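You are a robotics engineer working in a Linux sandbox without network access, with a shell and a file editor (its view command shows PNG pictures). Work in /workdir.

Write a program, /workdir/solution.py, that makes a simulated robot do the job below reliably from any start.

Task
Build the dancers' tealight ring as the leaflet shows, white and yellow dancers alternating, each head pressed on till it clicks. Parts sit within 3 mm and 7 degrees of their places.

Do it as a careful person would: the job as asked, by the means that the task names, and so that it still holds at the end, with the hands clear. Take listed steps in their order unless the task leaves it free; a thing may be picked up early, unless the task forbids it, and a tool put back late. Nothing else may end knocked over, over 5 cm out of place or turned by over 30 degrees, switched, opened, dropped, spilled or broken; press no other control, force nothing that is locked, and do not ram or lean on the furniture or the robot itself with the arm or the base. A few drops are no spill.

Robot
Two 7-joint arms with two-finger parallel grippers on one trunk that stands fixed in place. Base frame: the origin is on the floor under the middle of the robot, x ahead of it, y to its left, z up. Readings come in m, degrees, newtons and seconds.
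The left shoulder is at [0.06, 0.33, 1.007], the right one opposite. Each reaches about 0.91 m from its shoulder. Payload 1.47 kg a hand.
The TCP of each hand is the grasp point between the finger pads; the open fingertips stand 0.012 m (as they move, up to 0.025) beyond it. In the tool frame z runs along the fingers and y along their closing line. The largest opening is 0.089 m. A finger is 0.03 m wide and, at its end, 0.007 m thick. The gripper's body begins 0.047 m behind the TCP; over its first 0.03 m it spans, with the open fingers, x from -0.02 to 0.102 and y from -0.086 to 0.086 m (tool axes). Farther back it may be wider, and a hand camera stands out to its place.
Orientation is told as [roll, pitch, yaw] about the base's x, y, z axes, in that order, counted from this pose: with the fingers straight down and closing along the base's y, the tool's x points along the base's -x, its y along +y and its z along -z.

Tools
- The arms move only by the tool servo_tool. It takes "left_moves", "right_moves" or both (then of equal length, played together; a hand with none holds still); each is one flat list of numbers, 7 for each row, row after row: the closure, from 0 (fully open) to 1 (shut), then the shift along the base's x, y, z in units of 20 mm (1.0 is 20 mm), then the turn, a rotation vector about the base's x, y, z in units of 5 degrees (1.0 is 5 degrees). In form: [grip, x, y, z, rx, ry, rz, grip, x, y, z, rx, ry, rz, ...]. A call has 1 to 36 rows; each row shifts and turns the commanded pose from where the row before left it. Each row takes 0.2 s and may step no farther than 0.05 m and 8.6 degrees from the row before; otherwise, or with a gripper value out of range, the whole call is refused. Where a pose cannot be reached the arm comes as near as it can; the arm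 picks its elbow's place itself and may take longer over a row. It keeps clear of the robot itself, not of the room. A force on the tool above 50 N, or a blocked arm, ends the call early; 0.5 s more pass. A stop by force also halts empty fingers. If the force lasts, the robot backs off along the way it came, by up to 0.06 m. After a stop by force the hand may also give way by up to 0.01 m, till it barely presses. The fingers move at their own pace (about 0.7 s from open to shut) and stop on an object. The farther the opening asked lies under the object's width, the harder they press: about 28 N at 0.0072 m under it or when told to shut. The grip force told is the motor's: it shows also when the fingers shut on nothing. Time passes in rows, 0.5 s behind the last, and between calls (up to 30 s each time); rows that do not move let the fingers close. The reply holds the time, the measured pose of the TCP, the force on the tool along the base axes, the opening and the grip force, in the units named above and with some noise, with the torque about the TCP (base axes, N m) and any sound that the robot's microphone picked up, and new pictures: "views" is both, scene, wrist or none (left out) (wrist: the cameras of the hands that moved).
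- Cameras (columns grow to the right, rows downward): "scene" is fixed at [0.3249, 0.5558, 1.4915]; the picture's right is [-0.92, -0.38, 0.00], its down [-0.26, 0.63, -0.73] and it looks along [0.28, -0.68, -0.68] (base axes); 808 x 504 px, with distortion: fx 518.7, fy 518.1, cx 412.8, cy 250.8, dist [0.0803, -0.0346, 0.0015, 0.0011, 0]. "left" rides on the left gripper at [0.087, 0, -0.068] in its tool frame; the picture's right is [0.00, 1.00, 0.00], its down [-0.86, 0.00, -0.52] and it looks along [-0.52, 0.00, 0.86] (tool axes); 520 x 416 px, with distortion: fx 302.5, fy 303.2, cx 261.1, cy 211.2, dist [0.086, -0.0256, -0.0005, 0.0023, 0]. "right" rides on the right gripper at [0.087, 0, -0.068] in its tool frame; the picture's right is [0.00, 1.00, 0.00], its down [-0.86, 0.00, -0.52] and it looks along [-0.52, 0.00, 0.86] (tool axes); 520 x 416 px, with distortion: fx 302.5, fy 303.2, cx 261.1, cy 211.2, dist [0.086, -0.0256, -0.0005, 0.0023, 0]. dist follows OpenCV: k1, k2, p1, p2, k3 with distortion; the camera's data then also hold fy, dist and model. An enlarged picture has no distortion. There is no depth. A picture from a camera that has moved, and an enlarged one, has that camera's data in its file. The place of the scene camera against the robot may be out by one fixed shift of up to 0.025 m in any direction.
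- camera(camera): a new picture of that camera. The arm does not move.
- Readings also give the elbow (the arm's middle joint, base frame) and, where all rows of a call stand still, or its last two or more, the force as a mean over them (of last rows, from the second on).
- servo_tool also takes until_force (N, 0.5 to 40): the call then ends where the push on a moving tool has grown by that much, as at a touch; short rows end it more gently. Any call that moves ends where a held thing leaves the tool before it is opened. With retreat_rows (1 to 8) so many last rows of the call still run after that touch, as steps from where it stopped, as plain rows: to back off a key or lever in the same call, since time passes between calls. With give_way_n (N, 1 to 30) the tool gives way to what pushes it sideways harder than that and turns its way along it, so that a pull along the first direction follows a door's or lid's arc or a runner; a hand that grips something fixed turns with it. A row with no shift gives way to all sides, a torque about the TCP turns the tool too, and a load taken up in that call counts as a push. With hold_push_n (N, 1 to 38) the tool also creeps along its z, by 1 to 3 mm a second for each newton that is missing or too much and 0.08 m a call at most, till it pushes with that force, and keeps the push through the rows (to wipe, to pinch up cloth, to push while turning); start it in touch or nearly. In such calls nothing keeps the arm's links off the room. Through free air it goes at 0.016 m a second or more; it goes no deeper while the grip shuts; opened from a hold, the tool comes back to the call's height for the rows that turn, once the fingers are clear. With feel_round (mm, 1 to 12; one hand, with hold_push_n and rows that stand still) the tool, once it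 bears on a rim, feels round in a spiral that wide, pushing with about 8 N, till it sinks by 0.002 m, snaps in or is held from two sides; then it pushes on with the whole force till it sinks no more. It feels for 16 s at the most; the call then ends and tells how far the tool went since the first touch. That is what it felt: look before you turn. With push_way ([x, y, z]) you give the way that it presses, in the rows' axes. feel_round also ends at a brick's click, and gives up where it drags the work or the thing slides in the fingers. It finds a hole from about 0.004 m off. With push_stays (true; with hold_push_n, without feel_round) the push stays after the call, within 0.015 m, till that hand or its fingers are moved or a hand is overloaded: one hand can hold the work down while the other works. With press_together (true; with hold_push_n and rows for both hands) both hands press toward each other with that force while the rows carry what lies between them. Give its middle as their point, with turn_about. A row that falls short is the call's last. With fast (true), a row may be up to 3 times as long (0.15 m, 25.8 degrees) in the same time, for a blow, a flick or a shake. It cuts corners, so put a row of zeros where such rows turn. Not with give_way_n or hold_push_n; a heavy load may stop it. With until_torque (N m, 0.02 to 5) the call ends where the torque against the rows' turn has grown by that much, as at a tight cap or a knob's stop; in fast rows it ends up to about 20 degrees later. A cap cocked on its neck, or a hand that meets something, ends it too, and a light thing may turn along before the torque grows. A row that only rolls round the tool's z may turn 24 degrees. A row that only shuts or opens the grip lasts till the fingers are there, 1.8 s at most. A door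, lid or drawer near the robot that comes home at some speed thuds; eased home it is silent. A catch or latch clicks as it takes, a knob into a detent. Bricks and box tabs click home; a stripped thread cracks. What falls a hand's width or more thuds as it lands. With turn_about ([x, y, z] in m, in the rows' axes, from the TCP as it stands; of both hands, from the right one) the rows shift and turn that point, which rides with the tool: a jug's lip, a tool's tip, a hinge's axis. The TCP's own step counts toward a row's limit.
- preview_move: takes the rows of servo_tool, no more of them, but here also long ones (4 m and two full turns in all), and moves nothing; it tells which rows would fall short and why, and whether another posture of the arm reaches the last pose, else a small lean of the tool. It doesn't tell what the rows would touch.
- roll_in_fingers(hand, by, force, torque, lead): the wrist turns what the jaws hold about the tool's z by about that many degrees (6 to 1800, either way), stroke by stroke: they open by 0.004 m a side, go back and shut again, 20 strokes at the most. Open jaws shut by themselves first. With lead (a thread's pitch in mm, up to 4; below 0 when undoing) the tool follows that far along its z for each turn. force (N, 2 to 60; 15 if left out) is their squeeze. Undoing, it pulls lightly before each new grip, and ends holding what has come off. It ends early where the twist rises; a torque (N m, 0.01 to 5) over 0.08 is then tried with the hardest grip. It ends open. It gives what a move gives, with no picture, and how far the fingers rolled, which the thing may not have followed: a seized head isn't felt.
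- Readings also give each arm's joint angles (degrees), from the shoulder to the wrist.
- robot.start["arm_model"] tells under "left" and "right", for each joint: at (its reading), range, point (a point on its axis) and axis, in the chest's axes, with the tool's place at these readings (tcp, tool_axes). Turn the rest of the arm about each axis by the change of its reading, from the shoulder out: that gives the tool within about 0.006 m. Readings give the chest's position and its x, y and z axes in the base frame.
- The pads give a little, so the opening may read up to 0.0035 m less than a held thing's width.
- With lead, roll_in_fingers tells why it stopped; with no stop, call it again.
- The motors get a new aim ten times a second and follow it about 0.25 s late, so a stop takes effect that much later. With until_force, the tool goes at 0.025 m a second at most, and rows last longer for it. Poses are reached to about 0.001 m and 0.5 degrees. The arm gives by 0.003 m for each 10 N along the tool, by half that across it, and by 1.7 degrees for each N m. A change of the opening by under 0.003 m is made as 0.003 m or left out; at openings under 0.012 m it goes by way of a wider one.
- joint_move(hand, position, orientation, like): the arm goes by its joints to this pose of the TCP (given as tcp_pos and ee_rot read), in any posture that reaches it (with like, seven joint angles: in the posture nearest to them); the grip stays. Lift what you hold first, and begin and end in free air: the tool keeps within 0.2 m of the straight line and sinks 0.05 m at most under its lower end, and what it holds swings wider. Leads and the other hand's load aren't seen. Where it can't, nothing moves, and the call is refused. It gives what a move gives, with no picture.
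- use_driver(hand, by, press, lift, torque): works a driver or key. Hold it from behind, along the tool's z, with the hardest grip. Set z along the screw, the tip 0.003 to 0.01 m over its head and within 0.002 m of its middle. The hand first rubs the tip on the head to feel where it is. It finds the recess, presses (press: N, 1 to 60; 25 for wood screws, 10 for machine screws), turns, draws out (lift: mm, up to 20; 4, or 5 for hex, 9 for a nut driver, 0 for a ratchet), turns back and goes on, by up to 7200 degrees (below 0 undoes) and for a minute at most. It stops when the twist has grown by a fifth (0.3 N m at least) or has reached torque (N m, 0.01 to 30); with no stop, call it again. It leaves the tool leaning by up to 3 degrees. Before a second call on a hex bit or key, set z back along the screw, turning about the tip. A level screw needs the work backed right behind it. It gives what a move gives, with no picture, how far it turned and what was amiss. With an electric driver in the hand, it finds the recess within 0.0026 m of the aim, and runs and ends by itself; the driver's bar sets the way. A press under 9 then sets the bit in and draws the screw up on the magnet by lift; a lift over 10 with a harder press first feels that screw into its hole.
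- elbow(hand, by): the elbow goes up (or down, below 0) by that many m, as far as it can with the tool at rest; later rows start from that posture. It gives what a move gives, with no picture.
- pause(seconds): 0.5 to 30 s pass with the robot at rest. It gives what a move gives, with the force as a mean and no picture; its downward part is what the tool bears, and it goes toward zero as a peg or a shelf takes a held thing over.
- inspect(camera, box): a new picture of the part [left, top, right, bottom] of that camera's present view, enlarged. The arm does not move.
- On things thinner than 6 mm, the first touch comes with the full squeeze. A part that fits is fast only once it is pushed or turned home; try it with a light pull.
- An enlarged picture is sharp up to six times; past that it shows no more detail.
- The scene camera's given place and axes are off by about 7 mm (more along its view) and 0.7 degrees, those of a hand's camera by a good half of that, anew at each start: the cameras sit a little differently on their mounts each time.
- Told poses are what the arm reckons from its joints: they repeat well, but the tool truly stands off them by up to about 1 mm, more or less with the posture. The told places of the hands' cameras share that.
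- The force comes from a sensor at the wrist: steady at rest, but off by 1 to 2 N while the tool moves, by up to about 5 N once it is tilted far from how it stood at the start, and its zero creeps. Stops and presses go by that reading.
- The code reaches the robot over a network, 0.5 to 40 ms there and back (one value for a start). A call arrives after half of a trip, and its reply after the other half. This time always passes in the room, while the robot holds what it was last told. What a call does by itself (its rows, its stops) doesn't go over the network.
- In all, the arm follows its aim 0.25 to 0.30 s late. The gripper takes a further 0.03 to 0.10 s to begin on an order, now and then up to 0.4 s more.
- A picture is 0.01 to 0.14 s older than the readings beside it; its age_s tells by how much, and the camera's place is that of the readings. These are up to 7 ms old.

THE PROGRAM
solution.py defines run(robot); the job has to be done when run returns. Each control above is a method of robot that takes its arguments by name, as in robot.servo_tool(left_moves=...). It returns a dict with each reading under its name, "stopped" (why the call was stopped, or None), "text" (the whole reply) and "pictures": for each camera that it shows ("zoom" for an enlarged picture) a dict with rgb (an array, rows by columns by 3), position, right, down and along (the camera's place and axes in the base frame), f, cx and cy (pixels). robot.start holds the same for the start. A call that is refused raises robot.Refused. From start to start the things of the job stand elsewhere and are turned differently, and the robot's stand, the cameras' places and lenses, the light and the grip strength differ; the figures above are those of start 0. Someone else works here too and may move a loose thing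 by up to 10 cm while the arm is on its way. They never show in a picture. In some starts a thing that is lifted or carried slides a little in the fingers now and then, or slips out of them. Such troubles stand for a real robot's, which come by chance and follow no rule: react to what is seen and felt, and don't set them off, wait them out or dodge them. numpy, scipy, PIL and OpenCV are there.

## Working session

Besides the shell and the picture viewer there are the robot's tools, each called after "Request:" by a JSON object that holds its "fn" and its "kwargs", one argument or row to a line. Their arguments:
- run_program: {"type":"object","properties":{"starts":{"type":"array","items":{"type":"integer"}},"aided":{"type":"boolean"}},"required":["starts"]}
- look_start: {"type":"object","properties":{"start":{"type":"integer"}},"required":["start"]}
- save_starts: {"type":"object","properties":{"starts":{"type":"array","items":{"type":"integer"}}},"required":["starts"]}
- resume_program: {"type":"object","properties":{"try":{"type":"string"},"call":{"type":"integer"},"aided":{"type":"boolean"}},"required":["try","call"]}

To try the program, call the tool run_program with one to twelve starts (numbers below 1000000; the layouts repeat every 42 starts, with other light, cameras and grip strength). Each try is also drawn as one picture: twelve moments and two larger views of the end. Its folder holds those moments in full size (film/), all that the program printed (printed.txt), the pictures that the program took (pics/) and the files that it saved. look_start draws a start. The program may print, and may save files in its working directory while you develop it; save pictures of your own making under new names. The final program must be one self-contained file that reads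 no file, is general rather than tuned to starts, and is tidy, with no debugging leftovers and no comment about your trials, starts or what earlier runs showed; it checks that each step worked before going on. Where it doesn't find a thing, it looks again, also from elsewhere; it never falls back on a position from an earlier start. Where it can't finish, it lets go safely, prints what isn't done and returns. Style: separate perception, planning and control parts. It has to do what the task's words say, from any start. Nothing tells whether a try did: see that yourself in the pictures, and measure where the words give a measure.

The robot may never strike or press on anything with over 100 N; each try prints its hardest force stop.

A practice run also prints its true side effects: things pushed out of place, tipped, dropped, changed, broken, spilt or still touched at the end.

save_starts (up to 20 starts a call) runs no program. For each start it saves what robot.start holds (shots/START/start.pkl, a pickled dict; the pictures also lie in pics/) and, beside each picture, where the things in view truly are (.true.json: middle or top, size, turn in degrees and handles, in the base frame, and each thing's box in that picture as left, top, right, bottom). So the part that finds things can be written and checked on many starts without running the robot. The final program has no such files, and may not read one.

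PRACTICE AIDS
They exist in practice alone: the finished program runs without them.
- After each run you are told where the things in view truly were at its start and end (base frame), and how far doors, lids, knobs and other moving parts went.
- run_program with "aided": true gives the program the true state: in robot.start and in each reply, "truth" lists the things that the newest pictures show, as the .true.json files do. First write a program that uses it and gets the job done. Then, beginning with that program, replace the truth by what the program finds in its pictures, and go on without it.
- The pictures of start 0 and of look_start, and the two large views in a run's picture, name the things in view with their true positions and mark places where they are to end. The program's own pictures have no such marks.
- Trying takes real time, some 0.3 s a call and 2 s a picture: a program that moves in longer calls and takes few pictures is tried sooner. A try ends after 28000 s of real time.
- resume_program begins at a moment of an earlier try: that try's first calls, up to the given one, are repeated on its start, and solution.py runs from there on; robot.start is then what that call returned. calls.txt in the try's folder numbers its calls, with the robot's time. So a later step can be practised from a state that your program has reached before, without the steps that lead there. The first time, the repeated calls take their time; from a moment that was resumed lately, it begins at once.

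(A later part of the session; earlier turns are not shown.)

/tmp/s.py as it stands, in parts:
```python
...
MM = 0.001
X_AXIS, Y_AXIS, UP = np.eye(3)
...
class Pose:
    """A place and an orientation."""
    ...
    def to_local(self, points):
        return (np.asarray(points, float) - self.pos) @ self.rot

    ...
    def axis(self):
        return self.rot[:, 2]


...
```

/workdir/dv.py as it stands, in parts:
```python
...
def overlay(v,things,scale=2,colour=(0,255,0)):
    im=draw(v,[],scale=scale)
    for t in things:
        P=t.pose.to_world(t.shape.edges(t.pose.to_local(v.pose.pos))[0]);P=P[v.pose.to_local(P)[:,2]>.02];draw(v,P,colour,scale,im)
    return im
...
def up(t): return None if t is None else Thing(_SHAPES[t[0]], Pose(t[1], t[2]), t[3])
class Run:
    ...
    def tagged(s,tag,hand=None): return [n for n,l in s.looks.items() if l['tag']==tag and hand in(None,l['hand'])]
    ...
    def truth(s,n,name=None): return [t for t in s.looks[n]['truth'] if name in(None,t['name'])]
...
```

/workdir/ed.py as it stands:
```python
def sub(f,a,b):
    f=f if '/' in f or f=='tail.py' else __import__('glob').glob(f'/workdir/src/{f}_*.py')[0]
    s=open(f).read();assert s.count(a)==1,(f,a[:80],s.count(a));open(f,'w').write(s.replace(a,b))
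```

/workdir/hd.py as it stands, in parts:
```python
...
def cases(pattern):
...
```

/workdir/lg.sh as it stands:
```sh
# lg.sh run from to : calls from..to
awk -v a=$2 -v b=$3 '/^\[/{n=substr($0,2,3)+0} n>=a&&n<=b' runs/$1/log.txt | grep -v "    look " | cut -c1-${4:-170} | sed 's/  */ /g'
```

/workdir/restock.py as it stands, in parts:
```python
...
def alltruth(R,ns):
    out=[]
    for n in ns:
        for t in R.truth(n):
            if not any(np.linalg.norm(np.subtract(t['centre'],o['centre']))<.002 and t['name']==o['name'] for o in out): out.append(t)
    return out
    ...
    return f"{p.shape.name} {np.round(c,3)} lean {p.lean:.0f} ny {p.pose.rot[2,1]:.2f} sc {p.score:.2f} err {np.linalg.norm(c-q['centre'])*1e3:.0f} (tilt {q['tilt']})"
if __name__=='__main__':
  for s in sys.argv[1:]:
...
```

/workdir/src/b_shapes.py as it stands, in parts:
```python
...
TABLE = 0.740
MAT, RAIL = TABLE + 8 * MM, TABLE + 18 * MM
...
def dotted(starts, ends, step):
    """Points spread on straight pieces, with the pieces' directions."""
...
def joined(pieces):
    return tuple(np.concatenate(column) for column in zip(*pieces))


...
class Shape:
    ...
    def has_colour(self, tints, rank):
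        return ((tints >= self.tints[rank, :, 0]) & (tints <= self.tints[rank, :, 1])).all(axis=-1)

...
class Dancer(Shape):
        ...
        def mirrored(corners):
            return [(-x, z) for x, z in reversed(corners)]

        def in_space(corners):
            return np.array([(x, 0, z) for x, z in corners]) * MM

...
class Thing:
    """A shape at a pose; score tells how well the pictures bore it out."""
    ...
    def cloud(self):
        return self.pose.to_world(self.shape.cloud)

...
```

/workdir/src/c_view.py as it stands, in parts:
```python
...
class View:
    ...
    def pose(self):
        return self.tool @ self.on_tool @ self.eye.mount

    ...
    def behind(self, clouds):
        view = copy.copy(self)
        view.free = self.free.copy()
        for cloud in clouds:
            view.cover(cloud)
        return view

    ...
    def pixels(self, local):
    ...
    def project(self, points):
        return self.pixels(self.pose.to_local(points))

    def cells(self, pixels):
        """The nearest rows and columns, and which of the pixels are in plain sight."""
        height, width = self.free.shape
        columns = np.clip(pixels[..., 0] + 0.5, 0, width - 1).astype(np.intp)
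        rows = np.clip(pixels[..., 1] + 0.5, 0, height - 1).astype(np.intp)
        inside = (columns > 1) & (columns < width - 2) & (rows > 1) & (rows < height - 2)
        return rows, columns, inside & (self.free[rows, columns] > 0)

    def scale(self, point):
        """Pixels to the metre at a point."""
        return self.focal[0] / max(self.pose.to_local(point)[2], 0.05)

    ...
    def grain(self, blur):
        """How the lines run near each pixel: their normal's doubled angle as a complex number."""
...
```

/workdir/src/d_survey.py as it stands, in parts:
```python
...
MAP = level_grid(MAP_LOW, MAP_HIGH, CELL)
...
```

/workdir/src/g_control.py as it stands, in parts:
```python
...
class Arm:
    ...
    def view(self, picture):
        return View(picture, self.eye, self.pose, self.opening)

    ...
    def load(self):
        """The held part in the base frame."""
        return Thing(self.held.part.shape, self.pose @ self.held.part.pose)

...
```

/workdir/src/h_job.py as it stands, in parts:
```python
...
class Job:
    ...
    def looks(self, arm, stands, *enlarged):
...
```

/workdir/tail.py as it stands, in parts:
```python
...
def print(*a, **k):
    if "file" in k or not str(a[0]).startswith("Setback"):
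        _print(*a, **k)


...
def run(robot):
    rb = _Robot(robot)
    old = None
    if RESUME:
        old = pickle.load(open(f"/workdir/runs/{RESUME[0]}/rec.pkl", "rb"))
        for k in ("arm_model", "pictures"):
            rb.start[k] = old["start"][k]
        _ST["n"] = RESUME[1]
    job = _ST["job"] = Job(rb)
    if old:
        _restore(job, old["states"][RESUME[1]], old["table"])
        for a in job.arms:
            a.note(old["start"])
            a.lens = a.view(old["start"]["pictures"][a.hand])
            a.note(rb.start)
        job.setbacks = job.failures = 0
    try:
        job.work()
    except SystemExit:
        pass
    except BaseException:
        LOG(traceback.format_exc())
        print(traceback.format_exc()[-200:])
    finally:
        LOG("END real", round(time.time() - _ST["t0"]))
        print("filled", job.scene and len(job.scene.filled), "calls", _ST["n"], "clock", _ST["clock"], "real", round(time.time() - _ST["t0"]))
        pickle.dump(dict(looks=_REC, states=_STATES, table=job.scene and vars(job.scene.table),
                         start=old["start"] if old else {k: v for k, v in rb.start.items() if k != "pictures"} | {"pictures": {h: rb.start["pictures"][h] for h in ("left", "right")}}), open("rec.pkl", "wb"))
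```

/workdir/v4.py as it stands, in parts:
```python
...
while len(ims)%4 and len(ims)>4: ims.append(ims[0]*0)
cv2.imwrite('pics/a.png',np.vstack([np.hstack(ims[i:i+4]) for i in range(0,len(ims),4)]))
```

```bash
cd /workdir && cat sm.sh; grep -an '' runs/026_start24/log.txt | awk -F'[][]' '{split($2,a," "); if (a[1]>=262 && a[1]<=330) print}' | cut -d: -f2- | cut -c1-210 | head -130
```

```text
# sm.sh run from to : summary of decisions
bash lg.sh $1 ${2:-0} ${3:-9999} ${4:-190} | grep "studied\|!!!!\|hindr\|dragging [lr]\|DEV\|REFUSED\|STEP\|transfer [lr]\|feel_round\|Error" | awk '/transfer/{t=$0;next} {if(t)print t;t="";print}' | awk '/STEP/{s=$5 $6; if(s==p)next; p=s} {print}' | sed 's/([0-9.]*s)//; s/ real [0-9]*//; s/\] yaw.*//'
[262  349.6]     . joint l   -> [0.4566 0.2688 0.9428] F [-0.1  0.3 -0.3] w 0.028  
[263  349.6]     look pick
[263  349.6] confirmed yellow dancer [0.4561 0.2694 0.7916] lean 0.1 yaw 107.1 sc 0.00 (0.0s)
[264  351.0]     . servo l 4r g0.68 d[ -0.6   0.8 -97.3]  -> [0.4553 0.2699 0.8698] F [-0.1  0.3  0.2] w 0.028  
[265  351.0]     look pick
[265  351.0] confirmed yellow dancer [0.4561 0.269  0.7916] lean 0.2 yaw 107.1 sc 0.00 (0.0s)
[266  352.1]     . servo l 2r g0.68 d[  1.5  -1.8 -15.8]  -> [0.4567 0.2681 0.8621] F [-0.2  0.4  0.1] w 0.028  
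[267  354.2]     . servo l 3r g0.68 d[ -1.    1.3 -48.3] {'until_force': 8} -> [0.456  0.2696 0.8297] F [-0.3  0.4  0. ] w 0.028  
[268  355.3]     . servo l 2r g1.00 d[0. 0. 0.]  -> [0.456  0.2696 0.8296] F [-0.4  0.2 -0.1] w 0.008  
[269  356.9]     . servo l 5r g1.00 d[ 0.   0.  18.8]  -> [0.4555 0.2697 0.845 ] F [-0.1  0.3 -0.4] w 0.008  
[270  358.5]     . servo l 5r g1.00 d[  0.    0.  121.9]  -> [0.4561 0.2694 0.9428] F [-0.2  0.3 -0.2] w 0.008  
[271  358.5]     look pick
[271  358.5] in_hand yellow dancer [0.4566 0.269  0.8986] lean 0.7 yaw 106.8 sc 0.60 change [-0.5 -0.4  6.2] (0.0s)
[272  359.6]     . servo l 2r g1.00 d[ 0.  0. 20.]  -> [0.4558 0.2696 0.9531] F [ 0.   0.6 -0.3] w 0.008  
[273  363.2]     . joint l   -> [ 0.4544 -0.0156  0.9429] F [ 0.1  0.1 -0.1] w 0.008  
[274  363.2]     look insert
[274  363.2] in_hand yellow dancer [ 0.4553 -0.0145  0.8985] lean 0.2 yaw -140.1 sc 0.63 change [0.8 0.2 0.2] (0.0s)
[274  363.2] follow_disc disc [0.4151 0.0316 0.749 ] lean 0.0 yaw 10.1 sc 0.65 (0.1s)
[275  365.0]     . servo l 5r g1.00 d[  -1.2   -0.5 -101.3]  -> [ 0.453  -0.0151  0.8614] F [-0.2  0.3 -0.3] w 0.008  
[276  365.0]     look insert
[276  365.0] in_hand yellow dancer [ 0.4542 -0.014   0.8169] lean 0.3 yaw -139.6 sc 0.66 change [0.1 0.1 0.1] (0.1s)
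[276  365.0] follow_disc disc [0.4149 0.0314 0.749 ] lean 0.0 yaw 10.1 sc 0.67 (0.1s)
[277  366.5]     . servo l 2r g1.00 d[ -0.6  -3.3 -25.8] {'until_force': 8} -> [ 0.4534 -0.0171  0.8493] F [-0.3  0.3  1.2] w 0.008  
[278  367.5]     . servo l 2r g1.00 d[-1.4  0.7 -1.6] {'until_force': 8} -> [ 0.4522 -0.0169  0.8493] F [ 1.  -0.4  2.3] w 0.008  
[279  369.6]     . servo l 8r g1.00 d[0. 0. 0.] {'hold_push_n': 5} -> [ 0.4524 -0.0168  0.8493] F [-0.1  0.1  5.4] w 0.008  
[280  386.4]     . servo l 2r g1.00 d[0. 0. 0.] {'hold_push_n': 6, 'feel_round': 4} -> [ 0.4514 -0.0157  0.8463] F [ 1.6 -1.6  3.8] w 0.008  
[280  386.4] !!!! TROUBLE the yellow dancer does not go in @ fill/_insert2/insert
[280  386.4] ==== STEP filled 8 real 644
[281  388.2]     . servo l 6r g1.00 d[  0.    0.  123.3]  -> [ 0.4504 -0.0142  0.9458] F [-0.2  0.5 -0.3] w 0.008  
[282  391.1]     . joint l   -> [ 0.4334 -0.0206  1.0329] F [ 0.   0.4 -0.5] w 0.008  
[283  391.1]     look look_again
[283  391.1] find_disc disc [0.4139 0.03   0.749 ] lean 0.0 yaw 8.6 sc 0.51 ; leaflet [0.6005 0.0317 0.8699] lean 0.0 yaw -3.3 sc 0.81 (0.1s)
[283  391.1] ==== STEP filled 8 real 653
[284  394.2]     . joint l   -> [ 0.4503 -0.0192  0.9488] F [ 0.   0.3 -0.2] w 0.008  
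[285  394.2]     look insert
[285  394.2] in_hand yellow dancer [ 0.4516 -0.0185  0.9047] lean 0.5 yaw -141.4 sc 0.37 change [ 0.2  0.7 -0.4] (0.0s)
[285  394.2] follow_disc disc [0.4142 0.0294 0.749 ] lean 0.0 yaw 8.5 sc 0.66 (0.1s)
[286  396.0]     . servo l 5r g1.00 d[   1.     0.6 -109. ]  -> [ 0.4516 -0.0188  0.8618] F [-0.3  0.1 -0.4] w 0.008  
[287  396.0]     look insert
[287  396.0] in_hand yellow dancer [ 0.4528 -0.0182  0.8179] lean 0.5 yaw -141.4 sc 0.39 change [-0.1 -0.1 -0.3] (0.1s)
[287  396.0] follow_disc disc [0.4143 0.0293 0.749 ] lean 0.0 yaw 8.4 sc 0.66 (0.1s)
[288  397.6]     . servo l 2r g1.00 d[ -0.7  -1.1 -27.8] {'until_force': 8} -> [ 0.4511 -0.019   0.8479] F [-0.1  0.4 -0.5] w 0.008  
[289  399.7]     . servo l 8r g1.00 d[0. 0. 0.] {'hold_push_n': 5} -> [ 0.4518 -0.0196  0.8463] F [-0.3  0.7  4.2] w 0.008  
[290  416.5]     . servo l 2r g1.00 d[0. 0. 0.] {'hold_push_n': 6, 'feel_round': 4} -> [ 0.4509 -0.0192  0.8425] F [-0.5 -3.3  4.5] w 0.0084  
[290  416.5] !!!! TROUBLE the yellow dancer does not go in @ carry_on/_insert2/insert
[290  416.5] ==== STEP filled 8 real 712
[291  418.3]     . servo l 6r g1.00 d[  0.    0.  127.2]  -> [ 0.451  -0.0154  0.945 ] F [-0.1  0.1 -0.4] w 0.008  
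[292  421.1]     . joint l   -> [ 0.4328 -0.0221  1.0335] F [-0.3  0.5 -0.3] w 0.008  
[293  421.1]     look look_again
[293  421.1] find_disc disc [0.4102 0.0261 0.749 ] lean 0.0 yaw 4.6 sc 0.53 ; leaflet [0.6005 0.0317 0.8699] lean 0.0 yaw -3.3 sc 0.81 (0.1s)
[293  421.1] ==== STEP filled 8 real 723
[294  424.1]     . joint l   -> [0.5772 0.3466 0.949 ] F [-0.1  0.3 -0.4] w 0.008  
[295  424.1]     look set_down
[295  424.1] in_hand yellow dancer [0.5784 0.3461 0.9049] lean 0.1 yaw 150.2 sc 0.43 change [-0.2 -0.   0.2] (0.0s)
[296  426.7]     . servo l 6r g1.00 d[  -0.5    2.2 -138.5]  -> [0.577  0.3509 0.833 ] F [-0.2  0.2 -0.3] w 0.008  
[297  427.7]     . servo l 2r g1.00 d[-0.4 -4.9  1.1]  -> [0.5767 0.3483 0.8338] F [-0.2  0.1 -0.1] w 0.008  
[298  428.9]     . servo l 2r g1.00 d[  0.2   0.3 -12.5] {'until_force': 3} -> [0.5766 0.3481 0.8285] F [0.  0.4 0. ] w 0.008 stopped in row 2 (left hand): the force on the tool changed by as much 
[299  430.1]     . servo l 2r g0.85 d[0. 0. 0.]  -> [0.5766 0.3481 0.8285] F [-0.1  0.2 -0.1] w 0.0132  
[300  431.2]     . servo l 2r g0.78 d[0. 0. 0.]  -> [0.5766 0.3481 0.8285] F [-0.1  0.3  0. ] w 0.0192  
[301  432.2]     . servo l 2r g0.78 d[ 0.  0. 40.]  -> [0.5769 0.3481 0.8486] F [-0.3  0.2 -0.4] w 0.0192  
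[301  432.2] ==== STEP filled 8 real 739
[301  432.2] two_lookouts left (0.0s)
[302  433.4]     . servo l 3r g0.78 d[ 0.   0.  56.3]  -> [0.5763 0.3485 0.886 ] F [ 0.   0.1 -0.1] w 0.0192  
[303  436.7]     . joint l   -> [0.5385 0.3441 0.9235] F [ 0.   0.  -0.1] w 0.0192  
[304  436.7]     look examine
[305  439.5]     . joint l   -> [0.5859 0.3095 0.9235] F [-0.1  0.1  0.1] w 0.0192  
[306  439.5]     look examine
[306  439.5] studied yellow dancer [0.568  0.3558 0.7853] lean 13.3 yaw 139.3 sc 0.22 (5.0s)
[306  439.5] !!!! TROUBLE no loose yellow dancer is in sight @ fill/choose
[306  439.5] ==== STEP filled 8 real 753
[307  446.6]     . joint l   -> [0.2699 0.5004 1.1299] F [-0.1  0.   0. ] w 0.0192  
[308  448.1]     . joint l   -> [0.4214 0.33   1.1169] F [-0.1 -0.3 -0.1] w 0.0192  
[309  448.1]     look survey
[310  450.8]     . joint l   -> [0.6795 0.3302 1.1175] F [-0.2 -0.3  0.1] w 0.0192  
[311  450.8]     look survey
[312  452.6]     . joint l   -> [0.269  0.5001 1.1297] F [0.  0.1 0. ] w 0.0192  
[313  454.1]     . joint r   -> [ 0.4206 -0.325   1.117 ] F [0.1 0.2 0.1] w 0.0192  
[314  454.1]     look survey
[315  456.8]     . joint r   -> [ 0.6796 -0.3251  1.1173] F [0.  0.2 0.2] w 0.0192  
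[316  456.8]     look survey
[317  458.3]     . joint r   -> [ 0.6797 -0.0002  1.1164] F [0.1 0.6 0.1] w 0.0192  
[318  458.3]     look survey
[319  460.9]     . joint r   -> [ 0.4416 -0.0001  1.1167] F [0.2 0.3 0.1] w 0.0192  
[320  460.9]     look survey
[321  463.0]     . joint r   -> [ 0.4809 -0.3253  1.1303] F [0.  0.4 0.2] w 0.0192  
[321  463.0] find_disc disc [0.4108 0.026  0.749 ] lean 0.0 yaw 4.6 sc 0.64 ; leaflet [0.6005 0.0317 0.8699] lean 0.0 yaw -3.3 sc 0.81 (0.7s)
[321  463.0] two_lookouts left (0.0s)
[322  465.9]     . joint l   -> [0.4633 0.0009 1.0005] F [-0.1 -0.2 -0.2] w 0.0192  
[323  465.9]     look check_ring
[324  468.6]     . joint l   -> [ 0.3768 -0.0205  1.0012] F [-0.2 -0.1  0.2] w 0.0192  
[325  468.6]     look check_ring
[325  468.6] follow_disc disc [0.41   0.0258 0.749 ] lean 0.0 yaw 4.6 sc 0.69 (0.2s)
[325  468.6] seen_at_seat yellow dancer [0.3493 0.0209 0.7913] lean 0.1 yaw -85.7 sc 0.58 (0.0s)
[325  468.6] seen_at_seat yellow dancer [0.3493 0.021  0.7911] lean 0.2 yaw -85.8 sc 0.58 (0.0s)
[325  468.6] holds True (0.1s)
[325  468.6] seen_at_seat yellow dancer [0.436  0.0803 0.7916] lean 0.1 yaw 153.8 sc 0.68 (0.0s)
[325  468.6] seen_at_seat yellow dancer [0.436  0.0802 0.7918] lean 0.4 yaw 153.7 sc 0.68 (0.0s)
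[325  468.6] holds True (0.1s)
[325  468.6] seen_at_seat white dancer [ 0.3839 -0.0294  0.7919] lean 0.3 yaw -26.0 sc 0.64 (0.0s)
[325  468.6] seen_at_seat white dancer [ 0.3837 -0.0294  0.7924] lean 0.3 yaw -25.7 sc 0.62 (0.0s)
[325  468.6] holds True (0.1s)
[325  468.6] seen_at_seat white dancer [0.3756 0.0761 0.7915] lean 0.3 yaw -146.1 sc 0.67 (0.0s)
[325  468.6] seen_at_seat white dancer [0.3756 0.0761 0.7915] lean 0.5 yaw -146.3 sc 0.67 (0.0s)
[325  468.6] holds True (0.1s)
[325  468.6] seen_at_seat white dancer [0.4711 0.0304 0.7915] lean 0.1 yaw 94.3 sc 0.68 (0.0s)
[325  468.6] seen_at_seat white dancer [0.4711 0.0305 0.7915] lean 0.4 yaw 94.3 sc 0.69 (0.0s)
[325  468.6] holds True (0.1s)
[325  468.6] seen_at_seat tube [0.4102 0.0259 0.7956] lean 0.1 yaw 5.1 sc 0.80 (0.0s)
[325  468.6] seen_at_seat tube [0.4102 0.0259 0.7958] lean 0.2 yaw 5.3 sc 0.79 (0.0s)
[325  468.6] holds True (0.0s)
[325  468.6] seen_at_seat yellow dancer [ 0.4449 -0.0247  0.7915] lean 0.1 yaw 37.3 sc 0.00 (0.0s)
[325  468.6] seen_at_seat yellow dancer [ 0.4453 -0.0244  0.7928] lean 1.6 yaw 37.3 sc 0.00 (0.0s)
[325  468.6] holds False (0.1s)
[325  468.6] seen_at_seat head [0.471  0.0308 0.8335] lean 0.0 yaw 94.7 sc 0.00 (0.0s)
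[325  468.6] seen_at_seat head [0.471  0.0307 0.8339] lean 0.9 yaw 94.5 sc 0.00 (0.0s)
[325  468.6] holds False (0.1s)
[325  468.6] seen_at_seat head [0.3759 0.0772 0.8335] lean 0.0 yaw -145.6 sc 0.00 (0.0s)
[325  468.6] seen_at_seat head [0.3753 0.0772 0.8323] lean 0.7 yaw -145.4 sc 0.00 (0.0s)
[325  468.6] holds False (0.0s)
[325  468.6] seen_at_seat head [ 0.384  -0.0308  0.8334] lean 0.0 yaw -25.5 sc -0.00 (0.0s)
[325  468.6] seen_at_seat head [ 0.3842 -0.0307  0.8328] lean 0.7 yaw -25.5 sc 0.00 (0.0s)
[325  468.6] holds False (0.1s)
[325  468.6] seen_at_seat head [0.4369 0.0815 0.8335] lean 0.0 yaw 154.5 sc 0.00 (0.0s)
[325  468.6] seen_at_seat head [0.4364 0.0812 0.8348] lean 0.8 yaw 154.7 sc 0.00 (0.0s)
[325  468.6] holds False (0.0s)
[325  468.6] seen_at_seat head [0.3504 0.0206 0.8335] lean 0.0 yaw -85.6 sc 0.00 (0.0s)
[325  468.6] seen_at_seat head [0.3503 0.0196 0.8347] lean 2.3 yaw -85.7 sc 0.01 (0.0s)
[325  468.6] holds False (0.0s)
[326  474.1]     . joint l   -> [0.307  0.3507 1.0227] F [ 0.2  0.  -0.2] w 0.0192  
[327  474.1]     look take_stock
```

```bash
cd /workdir && cat > v5.py <<'E'
from restock import *
# v5.py RUN n... : looks with the held part (state at the next look) overlaid, cropped
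R=Run(sys.argv[1]);ims=[]
for n in map(int,sys.argv[2:]):
    v=R.view(n);ns=sorted(R.looks);m=ns[min(ns.index(n)+1,len(ns)-1)];l=R.looks[n];k=l['hand']=='right'
    h=R.looks[m]['state']['held'][k] or l['state']['held'][k];t=up(h[0]);t=Thing(t.shape,Pose(*l['tool'])@t.pose)
    s=1 if v.focal[0]>400 else 3
    im=overlay(v,[t],scale=s);raw=overlay(v,[],scale=s);c=v.project(t.middle)*s
    x0,y0=int(np.clip(c[0]-160,0,im.shape[1]-320)),int(np.clip(c[1]-200,0,im.shape[0]-400))
    ims.append(np.vstack([raw[y0:y0+400,x0:x0+320],im[y0:y0+400,x0:x0+320]]))
cv2.imwrite('pics/a.png',np.hstack(ims))
E
python v5.py 026_start24 271 274 276 287
```

```text
(no output)
```

View /workdir/pics/a.png

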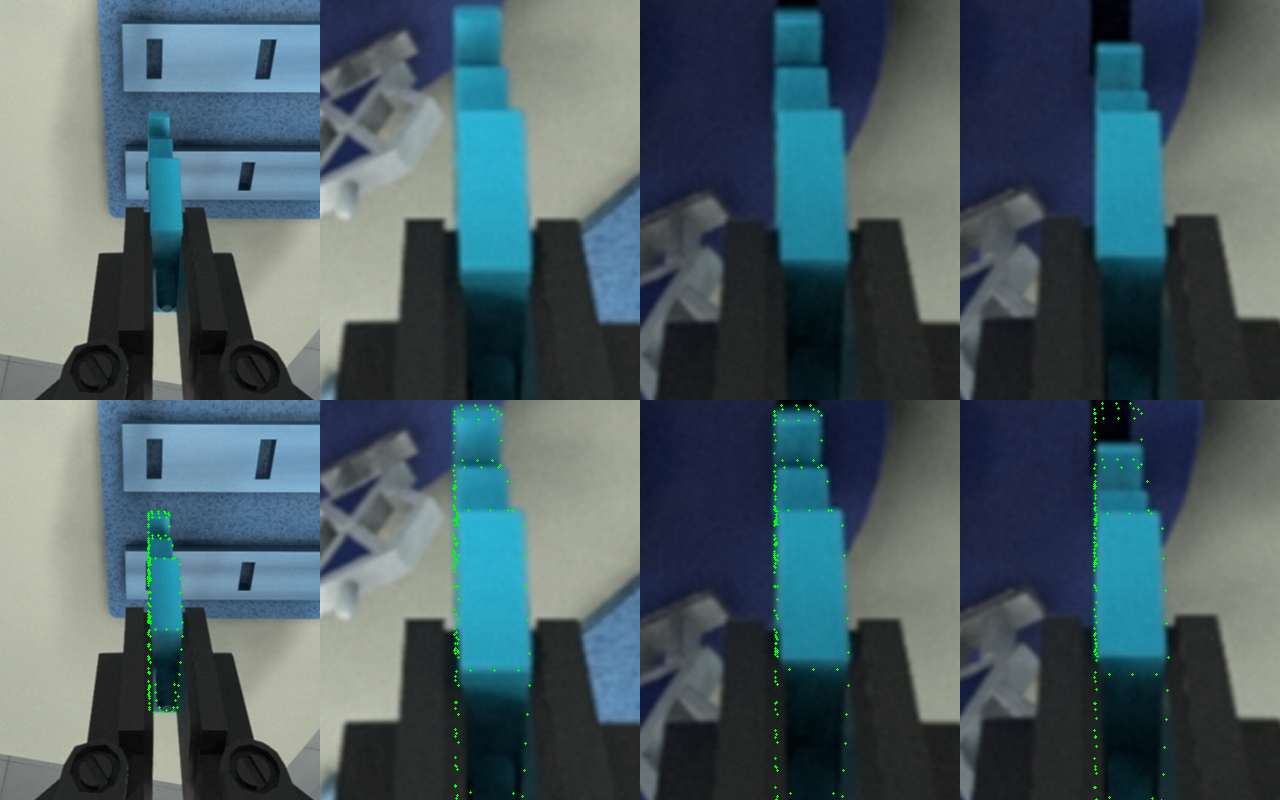

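```bash
cd /workdir && cat lg.sh; bash lg.sh 026_start27 505 535 200 | grep -v "seen_at_seat\|holds" | head -60; echo; bash sm.sh 026_start23 240 330; bash sm.sh 026_start23 575 620;  bash sm.sh 026_start24 505 550
```

```text
# lg.sh run from to : calls from..to
awk -v a=$2 -v b=$3 '/^\[/{n=substr($0,2,3)+0} n>=a&&n<=b' runs/$1/log.txt | grep -v "    look " | cut -c1-${4:-170} | sed 's/  */ /g'
[505 653.2] . servo r 5r g0.56 d[ -1. 1.2 -119.7] -> [ 0.6897 -0.4634 0.7938] F [-0.5 0.6 0.1] w 0.0388 
[506 653.2] confirmed head [ 0.6895 -0.4643 0.7486] lean 0.0 yaw -1.2 sc 0.00 (0.1s)
[507 654.2] . servo r 2r g0.56 d[ -0.3 -1.7 -17.4] -> [ 0.6896 -0.4649 0.7847] F [-0.6 0.4 -0.2] w 0.0388 
[508 655.7] . servo r 2r g0.56 d[ -0.1 1.3 -35.2] {'until_force': 8} -> [ 0.6896 -0.4642 0.7668] F [-0.4 0.4 -0.1] w 0.0388 
[509 656.8] . servo r 2r g1.00 d[0. 0. 0.] -> [ 0.6896 -0.4642 0.7668] F [-0.5 0.5 -0.1] w 0.0186 
[510 658.3] . servo r 5r g1.00 d[ 0. 0. 18.8] -> [ 0.6897 -0.4642 0.7825] F [-0.6 0.6 -0.2] w 0.0186 
[511 660.0] . servo r 6r g1.00 d[ 0. 0. 127.4] -> [ 0.6893 -0.4639 0.888 ] F [-0.5 0.3 -0.4] w 0.0186 
[512 660.0] in_hand head [ 0.6892 -0.4635 0.8701] lean 0.1 yaw 163.8 sc 0.90 change [-0.2 -0.4 -0.3] (0.1s)
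[513 661.8] . joint r -> [ 0.6296 -0.0171 0.8887] F [-0.4 0.2 -0.2] w 0.0182 
[514 661.8] in_hand head [ 0.6289 -0.0173 0.8713] lean 0.3 yaw -149.0 sc 0.87 change [-0.6 0.2 -0.5] (0.0s)
[514 661.8] follow_disc disc [0.5987 0.0342 0.749 ] lean 0.0 yaw 1.0 sc 0.65 (0.2s)
[515 663.1] . servo r 2r g1.00 d[ 2.7 -2.7 -21.6] -> [ 0.631 -0.0199 0.8774] F [-0.6 0.3 -0.2] w 0.0182 
[516 663.1] in_hand head [ 0.6301 -0.0203 0.8603] lean 0.2 yaw -149.1 sc 0.86 change [-0.2 0.1 -0.3] (0.0s)
[516 663.1] follow_disc disc [0.5988 0.0344 0.749 ] lean 0.0 yaw 0.9 sc 0.67 (0.2s)
[517 664.7] . servo r 2r g1.00 d[ 0. 3.6 -26.6] {'until_force': 8} -> [ 0.6313 -0.0178 0.8646] F [-0.5 0.4 -0.2] w 0.0182 
[518 667.8] . servo r 13r g1.00 d[0. 0. 0.] {'hold_push_n': 3} -> [ 0.632 -0.0178 0.8595] F [-0.7 0.3 2.6] w 0.0182 
[519 684.7] . servo r 2r g1.00 d[0. 0. 0.] {'hold_push_n': 6, 'feel_round': 4} -> [ 0.6325 -0.0173 0.8593] F [-0.7 -0.2 6.2] w 0.0182 
[519 684.7] !!!! TROUBLE the head does not go in @ fill/_insert2/insert
[519 684.7] ==== STEP filled 14 real 1093
[520 685.9] . servo r 3r g1.00 d[ 0. 0. 42.5] -> [ 0.6315 -0.0179 0.8826] F [-0.6 0.4 -0.3] w 0.0182 
[521 687.3] . joint r -> [0.5786 0.0326 1.0376] F [-0.2 0.5 -0.5] w 0.0182 
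[522 687.3] find_disc disc [0.598 0.0346 0.749 ] lean 0.0 yaw 1.0 sc 0.59 ; leaflet [0.7568 0.0072 0.8699] lean 0.0 yaw 5.8 sc 0.83 (0.2s)
[522 687.3] ==== STEP filled 14 real 1099
[523 690.4] . joint r -> [ 0.6298 -0.0164 0.8875] F [-0.3 0.8 -0.7] w 0.0182 
[524 690.4] in_hand head [ 0.63 -0.0175 0.8706] lean 0.2 yaw -89.2 sc 0.79 change [-0.1 0.3 -0.2] (0.0s)
[524 690.4] follow_disc disc [0.5986 0.0344 0.749 ] lean 0.0 yaw 0.9 sc 0.70 (0.2s)
[525 691.6] . servo r 2r g1.00 d[ -0.5 -1.4 -20.3] -> [ 0.6289 -0.0175 0.8772] F [-0.5 0.5 0.2] w 0.0182 
[526 691.6] in_hand head [ 0.629 -0.018 0.8603] lean 0.2 yaw -88.9 sc 0.83 change [ 0.5 -0.2 0.1] (0.0s)
[526 691.6] follow_disc disc [0.5983 0.0343 0.749 ] lean 0.0 yaw 0.9 sc 0.67 (0.2s)
[527 693.2] . servo r 2r g1.00 d[ 1.3 -0.2 -26.5] {'until_force': 8} -> [ 0.6305 -0.0172 0.8634] F [-1.2 1.3 -0.4] w 0.0182 
[528 694.1] . servo r 2r g1.00 d[-1.9 -0.8 1.1] {'until_force': 8} -> [ 0.6286 -0.0178 0.8639] F [-0.6 0.5 -0.3] w 0.0182 
[529 697.2] . servo r 13r g1.00 d[0. 0. 0.] {'hold_push_n': 3} -> [ 0.6299 -0.0178 0.8498] F [-1.1 0. 3.3] w 0.0182 
[530 698.4] . servo r 2r g0.67 d[0. 0. 0.] -> [ 0.6292 -0.0184 0.8484] F [-0.5 0.4 2.3] w 0.0296 
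[531 699.3] . servo r 2r g0.67 d[ 0. 0. 40.] -> [ 0.6288 -0.0183 0.8676] F [-0.6 0.4 0.4] w 0.0296 
[532 700.2] . servo r 2r g0.67 d[ 0. 0. 36.3] -> [ 0.6292 -0.0174 0.8857] F [-0.5 0.3 0. ] w 0.0296 
[533 700.2] ==== STEP filled 15 real 1122
[533 700.2] pressing right[[ 0.63 -0.018 0.871] tilt 0 cam 91 c2] (0.0s)
[534 701.6] . servo r 2r g1.00 d[0. 0. 0.] -> [ 0.6291 -0.0174 0.8855] F [-0.8 0.3 -0.3] w 0.0 
[535 701.6] follow_disc disc [0.5986 0.0344 0.749 ] lean 0.0 yaw 0.9 sc 0.68 (0.2s)

[246 334.7] !!!! TROUBLE the yellow dancer slipped out of the fingers @ fill/_insert2/insert/travel/fly/swing/call
[246 334.7] ==== STEP filled 7
[275 397.1] studied yellow dancer [0.52 0.2486 0.7566] lean 80.7 yaw 25.1 sc 0.58 
[275 397.1] dragging left [[0.518 0.254 0.79 ] tilt 0 cam 90 c3] by [ 0.089 -0.016 -0.013] 
[293 441.6] studied yellow dancer [0.6004 0.2375 0.7442] lean 89.8 yaw 28.2 sc 0.83 
[297 449.5] studied yellow dancer [0.6004 0.2377 0.7442] lean 89.8 yaw 28.2 sc 0.82 
[297 449.5] transfer left grip [ 0. -22. 13.] pitch 90 open 0.052 [[0.586 0.265 0.766] tilt 0 cam -62 c44] [[0.598 0.57 0.766] tilt 0 cam 180 c30] 
[320 486.6] studied yellow dancer [0.5685 0.5703 0.7445] lean 90.1 yaw -90.0 sc 0.84 
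[578 817.8] studied head [0.5878 0.303 0.7498] lean 90.0 yaw -64.5 sc 0.33 
[583 825.8] studied head [ 0.4282 -0.2032 0.7496] lean 0.0 yaw -0.7 sc 0.22 
[588 833.5] studied head [0.3944 0.4672 0.7461] lean 90.0 yaw 163.0 sc 0.41 
[588 833.5] !!!! TROUBLE no loose head is in sight @ fill/choose
[588 833.5] ==== STEP filled 14
[612 874.8] studied head [ 0.367 -0.1773 0.7489] lean 90.0 yaw 1.6 sc 0.82 
[505 724.2] studied head [0.3118 0.1865 0.7472] lean 90.0 yaw 15.6 sc 0.32 
[509 729.7] studied head [0.3806 0.2464 0.769 ] lean 90.0 yaw 10.4 sc 0.28 
[513 734.7] studied head [0.444 0.3994 0.7492] lean 90.0 yaw 18.3 sc 0.33 
[517 739.9] studied head [0.2829 0.3173 0.7507] lean 90.0 yaw -86.0 sc 0.31 
[517 739.9] !!!! TROUBLE no loose head is in sight @ fill/choose
[517 739.9] ==== STEP filled 13
[541 779.7] studied head [ 0.295 -0.086 0.7871] lean 0.1 yaw -1.1 sc 0.00 
[545 783.7] studied head [ 0.2594 -0.1857 0.7483] lean 0.0 yaw -5.3 sc 0.84 
```

```bash
cd /workdir
cat > cases.py <<'E'
from restock import *
def fallen(T):
    return [t for t in T if t['name']=='dancer' and t['centre'][2]>.7 and (t['tilt']>4 or abs(t['centre'][2]-.791)>.002)]
def stocks(name):
    R=Run(name);S=R.tagged('survey');out=[];seen=[]
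    for k in range(1,len(S)//6):
        g=S[6*k:6*k+6];lost=R.looks[g[0]]['state']['lost']
        if not lost or 'dancer' not in lost: continue
        nxt=min([n for n in S if n>g[-1]]+[10**6])
        ring=[n for n in R.tagged('check_ring') if g[-1]<n<nxt][:2];asl=[n for n in R.tagged('take_stock') if g[-1]<n<nxt]
        if not asl: continue
        F=fallen(alltruth(R,g+ring+asl));F=[f for f in F if not any(np.linalg.norm(np.subtract(f['centre'],c))<.003 for c in seen)]
        if F: seen+=[f['centre'] for f in F];out.append((name,k,lost,F))
    return out
def closeups(name):
    R=Run(name);E=R.tagged('examine');out=[];seen=[]
    for a,b in zip(E,E[1:]):
        if b-a>4: continue
        va,vb=R.view(a),R.view(b)
        for f in fallen(R.truth(b)):
            c=np.array(f['centre'])
            if all(np.linalg.norm((v.project(c)-np.array(v.free.shape[::-1])/2))<.04*v.scale(c) for v in (va,vb)) and va.focal[0]>400 and va.scale(c)<4500:
                if not any(np.linalg.norm(c-s)<.003 for s in seen): seen.append(c);out.append((name,a,b,f))
    return out
if __name__=='__main__':
    names=sorted(os.path.basename(d) for d in glob.glob('runs/02[345]_*')+glob.glob('runs/018_*') if os.path.exists(d+'/rec.pkl'))
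    A,B=[],[]
    for n in names:
        try: A+=stocks(n);B+=closeups(n)
        except Exception as e: print(n,repr(e))
    pickle.dump((A,B),open('cases.pkl','wb'))
    for n,k,l,F in A: print(n,k,l,[(f['centre'],f['tilt']) for f in F])
    print(len(A),len(B))
E
python cases.py; python - <<'E'
import pickle;A,B=pickle.load(open('/workdir/cases.pkl','rb'));print(B[0])
print([(n[-3:],a,round(f['centre'][2],3),f['tilt']) for n,a,b,f in B])
E
```

```text
018_start53 1 white dancer [([0.522, 0.235, 0.762], 90), ([0.553, 0.233, 0.791], 12)]
018_start53 4 white dancer [([0.51, 0.196, 0.755], 108), ([0.592, 0.464, 0.783], 0)]
023_start100 4 white dancer [([0.711, 0.106, 0.762], 78)]
023_start100 5 white dancer [([0.611, 0.175, 0.762], 78)]
023_start84 2 white dancer [([0.674, 0.072, 0.754], 85)]
023_start84 10 white dancer [([0.696, 0.077, 0.744], 90)]
023_start85 2 white dancer [([0.492, 0.02, 0.823], 20)]
023_start86 2 white dancer [([0.547, 0.222, 0.75], 83)]
023_start86 3 yellow dancer [([0.543, 0.377, 0.791], 12), ([0.487, 0.327, 0.76], 89)]
023_start86 4 yellow dancer [([0.488, 0.33, 0.759], 90)]
023_start87 3 white dancer [([0.57, -0.083, 0.755], 101)]
023_start87 4 yellow dancer [([0.687, 0.055, 0.756], 108)]
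023_start87 5 yellow dancer [([0.455, 0.112, 0.744], 90)]
023_start88 2 white dancer [([0.682, 0.079, 0.753], 85)]
023_start89 2 white dancer [([0.495, 0.111, 0.78], 77)]
023_start91 2 white dancer [([0.438, 0.462, 0.752], 90)]
023_start91 3 yellow dancer [([0.513, 0.347, 0.762], 90)]
023_start93 2 white dancer [([0.698, 0.21, 0.744], 90)]
023_start93 3 yellow dancer [([0.683, 0.465, 0.762], 78)]
023_start94 2 white dancer [([0.669, 0.169, 0.749], 99)]
023_start94 3 yellow dancer [([0.675, 0.084, 0.762], 78)]
024_start88 1 white dancer [([0.687, 0.079, 0.752], 86)]
025_start102 2 white dancer [([0.573, 0.39, 0.762], 92)]
025_start102 3 yellow dancer [([0.476, 0.366, 0.776], 67)]
025_start103 3 white dancer [([0.629, 0.096, 0.772], 58)]
025_start126 2 white dancer [([0.541, 0.099, 0.754], 107)]
025_start126 3 yellow dancer [([0.588, 0.152, 0.756], 99), ([0.564, 0.066, 0.792], 6), ([0.629, 0.072, 0.792], 6)]
025_start127 4 yellow dancer [([0.483, 0.156, 0.748], 98)]
025_start128 2 white dancer [([0.661, 0.393, 0.748], 88)]
025_start128 3 white dancer [([0.703, 0.319, 0.744], 90)]
025_start128 4 yellow dancer [([0.536, 0.038, 0.798], 25)]
025_start128 5 yellow dancer [([0.54, 0.037, 0.8], 20), ([0.568, 0.032, 0.792], 6)]
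025_start129 2 white dancer [([0.646, 0.289, 0.791], 53)]
025_start130 2 white dancer [([0.575, -0.008, 0.794], 23)]
025_start131 4 white dancer [([0.435, 0.27, 0.776], 67), ([0.415, 0.256, 0.792], 5)]
025_start132 2 white dancer [([0.459, 0.121, 0.749], 99)]
025_start132 3 yellow dancer [([0.573, 0.121, 0.783], 0)]
025_start133 2 white dancer [([0.471, 0.389, 0.774], 90)]
38 66
('018_start53', 167, 169, {'name': 'dancer', 'centre': [0.553, 0.233, 0.791], 'size': [0.052, 0.008, 0.087], 'yaw': -99.0, 'tilt': 12, 'foot_top_z': [0.748, 0.835]})
[('t53', 167, 0.791, 12), ('t53', 268, 0.762, 90), ('t53', 335, 0.755, 108), ('t53', 358, 0.744, 90), ('t84', 304, 0.754, 85), ('t84', 546, 0.744, 90), ('t86', 215, 0.75, 83), ('t86', 301, 0.783, 0), ('t86', 327, 0.783, 0), ('t86', 378, 0.783, 0), ('t86', 445, 0.759, 90), ('t86', 449, 0.791, 12), ('t86', 472, 0.783, 0), ('t87', 370, 0.755, 101), ('t87', 394, 0.744, 90), ('t87', 418, 0.783, 0), ('t87', 486, 0.756, 108), ('t87', 574, 0.744, 90), ('t87', 599, 0.783, 0), ('t88', 236, 0.753, 85), ('t91', 211, 0.752, 90), ('t91', 242, 0.783, 0), ('t91', 388, 0.762, 90), ('t91', 411, 0.744, 90), ('t91', 435, 0.783, 0), ('t93', 282, 0.744, 90), ('t93', 336, 0.744, 90), ('t93', 360, 0.783, 0), ('t93', 385, 0.783, 0), ('t94', 372, 0.749, 99), ('t94', 395, 0.744, 90), ('t94', 420, 0.783, 0), ('t88', 236, 0.753, 85), ('t88', 247, 0.752, 86), ('t88', 302, 0.744, 90), ('t88', 313, 0.744, 90), ('t88', 337, 0.744, 90), ('t88', 362, 0.783, 0), ('102', 277, 0.762, 92), ('102', 300, 0.744, 90), ('102', 324, 0.783, 0), ('102', 443, 0.776, 67), ('103', 279, 0.772, 58), ('126', 289, 0.754, 107), ('126', 312, 0.744, 90), ('126', 337, 0.783, 0), ('126', 455, 0.792, 6), ('126', 487, 0.756, 99), ('126', 510, 0.744, 90), ('126', 535, 0.783, 0), ('126', 653, 0.792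, 6), ('127', 386, 0.748, 98), ('127', 410, 0.744, 90), ('127', 435, 0.783, 0), ('128', 319, 0.748, 88), ('128', 345, 0.783, 0), ('128', 386, 0.744, 90), ('128', 412, 0.744, 90), ('128', 437, 0.783, 0), ('128', 581, 0.8, 20), ('128', 581, 0.792, 6), ('132', 280, 0.749, 99), ('132', 304, 0.744, 90), ('132', 329, 0.783, 0), ('132', 447, 0.783, 0), ('133', 512, 0.774, 90)]
```

```bash
cd /workdir && python - <<'E'
from ed import sub
sub('b','''        self.side = Y_AXIS * self.THICKNESS / 2
''','''        self.face = tuple(column[::2] for column in joined([self.cut, self.inlay]))
        self.bars = joined([dotted(in_space(bar[:-1]), in_space(bar[1:]), 6 * MM)
                            for half in self.HALF_BARS for bar in (half, mirrored(half))])[0]
        self.side = Y_AXIS * self.THICKNESS / 2
''')
sub('b','''    INLAYS = [''','''    HALF_BARS = [[(0, 3), (9.5, 3), (9.5, 12), (6.1, 14), (6.9, 31.5), (12.5, 31.5), (8.5, 40),
                  (23.6, 58.7), (14.7, 74.3), (0, 74.3)], [(8.5, 40), (0, 53), (12.5, 73)], [(0, 77), (0, 84)]]
    INLAYS = [''')
sub('c','''    def tints(self, points):
        """The colour at the points, measured against the table's, and which are in sight.

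        Where the picture is burnt out, the colour is at least as warm as white.
        """
''','''    def tint_map(self):
        """The colours against the table's; where burnt out, they are at least as warm as white."""
''')
sub('c','''        rows, columns, seen = self.cells(self.project(points))
        return self.fields[key][rows, columns], seen
''','''        return self.fields[key]

    def tints(self, points):
        """The colour at the points, and which of them are in sight."""
        rows, columns, seen = self.cells(self.project(points))
        return self.tint_map()[rows, columns], seen
''')
sub('b','''    def hides(self, points, eye):
        """Which of the points the thing covers from the eye; all is in its own frame."""''','''    def resembles(self, other):
        ours, theirs = self.tints[0], other.tints[0]
        return bool((np.minimum(ours[:, 1], theirs[:, 1]) > np.maximum(ours[:, 0], theirs[:, 0])).all())

    def hides(self, points, eye):
        """Which of the points the thing covers from the eye; all is in its own frame."""''')
E
cat > src/d_tumble.py <<'E'


class Clues:
    """What one picture tells of a fallen dancer, for rating many poses at once.

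    A pixel of the dancer's colour votes for it and any other against it, unless a known
    thing, or what lies beyond the table, may be the cause.
    """

    def __init__(self, view, shape, known, table):
        def clear_of(things):
            return view.behind([thing.cloud[::5] for thing in things]).free.astype(np.float32)

        self.view, self.shape, self.camera = view, shape, view.pose
        self.telling = clear_of([thing for thing in known if thing.shape.resembles(shape)])
        on_table = 1 - view.behind([MAP[table.inland > 8 * MM][::97] + UP * TABLE]).free
        self.votes = np.where(shape.has_colour(view.tint_map(), 0), self.telling * on_table, -clear_of(known))
        self.scale = view.focal[0] * -view.pose.axis[2] / (view.pose.pos[2] - RAIL)

    def colour(self, points, slack):
        """The votes at points in the base frame, blurred by the slack, and which are in sight."""
        rows, columns, seen = self.view.cells(self.view.project(points))
        return cv2.GaussianBlur(self.votes, (0, 0), slack * self.scale)[rows, columns] * seen, seen

    def lines(self, middles, rots, slack):
        """How well the lines on the near face run along lines in the picture."""
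        local, rots = self.camera.to_local(middles), self.camera.rot.T @ rots
        local -= rots @ self.shape.side * np.sign(np.sum(rots[..., 1] * local, axis=1))[:, None]
        points, ways = self.shape.face
        points, ways = local[:, None] + (points - self.shape.middle) @ rots.mT, ways @ rots.mT
        along = ways[..., :2] * points[..., 2:] - points[..., :2] * ways[..., 2:]
        wanted = (along[..., 1] + 1j * along[..., 0]) ** 2
        wanted /= np.abs(wanted) + 1e-12
        rows, columns, seen = self.view.cells(self.view.pixels(points))
        found = (self.view.grain(slack * self.scale) * self.telling)[rows, columns] * seen
        return (found * (wanted - wanted.mean(axis=1, keepdims=True))).real.mean(axis=1)
E
python -c "import numpy;print(numpy.__version__)"
```

```text
2.3.5
```

```bash
cd /workdir && python - <<'E'
from ed import sub
sub('d_tumble' and 'src/d_tumble.py','''        points, ways = local[:, None] + (points - self.shape.middle) @ rots.mT, ways @ rots.mT
''','''        points, ways = carried(points - self.shape.middle, rots) + local[:, None], carried(ways, rots)
''')
E
cat ed.py; cat src/d_tumble.py | tail -12
```

```text
def sub(f,a,b):
    f=f if '/' in f or f=='tail.py' else __import__('glob').glob(f'/workdir/src/{f}_*.py')[0]
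    s=open(f).read();assert s.count(a)==1,(f,a[:80],s.count(a));open(f,'w').write(s.replace(a,b))
    def lines(self, middles, rots, slack):
        """How well the lines on the near face run along lines in the picture."""
        local, rots = self.camera.to_local(middles), self.camera.rot.T @ rots
        local -= rots @ self.shape.side * np.sign(np.sum(rots[..., 1] * local, axis=1))[:, None]
        points, ways = self.shape.face
        points, ways = carried(points - self.shape.middle, rots) + local[:, None], carried(ways, rots)
        along = ways[..., :2] * points[..., 2:] - points[..., :2] * ways[..., 2:]
        wanted = (along[..., 1] + 1j * along[..., 0]) ** 2
        wanted /= np.abs(wanted) + 1e-12
        rows, columns, seen = self.view.cells(self.view.pixels(points))
        found = (self.view.grain(slack * self.scale) * self.telling)[rows, columns] * seen
        return (found * (wanted - wanted.mean(axis=1, keepdims=True))).real.mean(axis=1)
```

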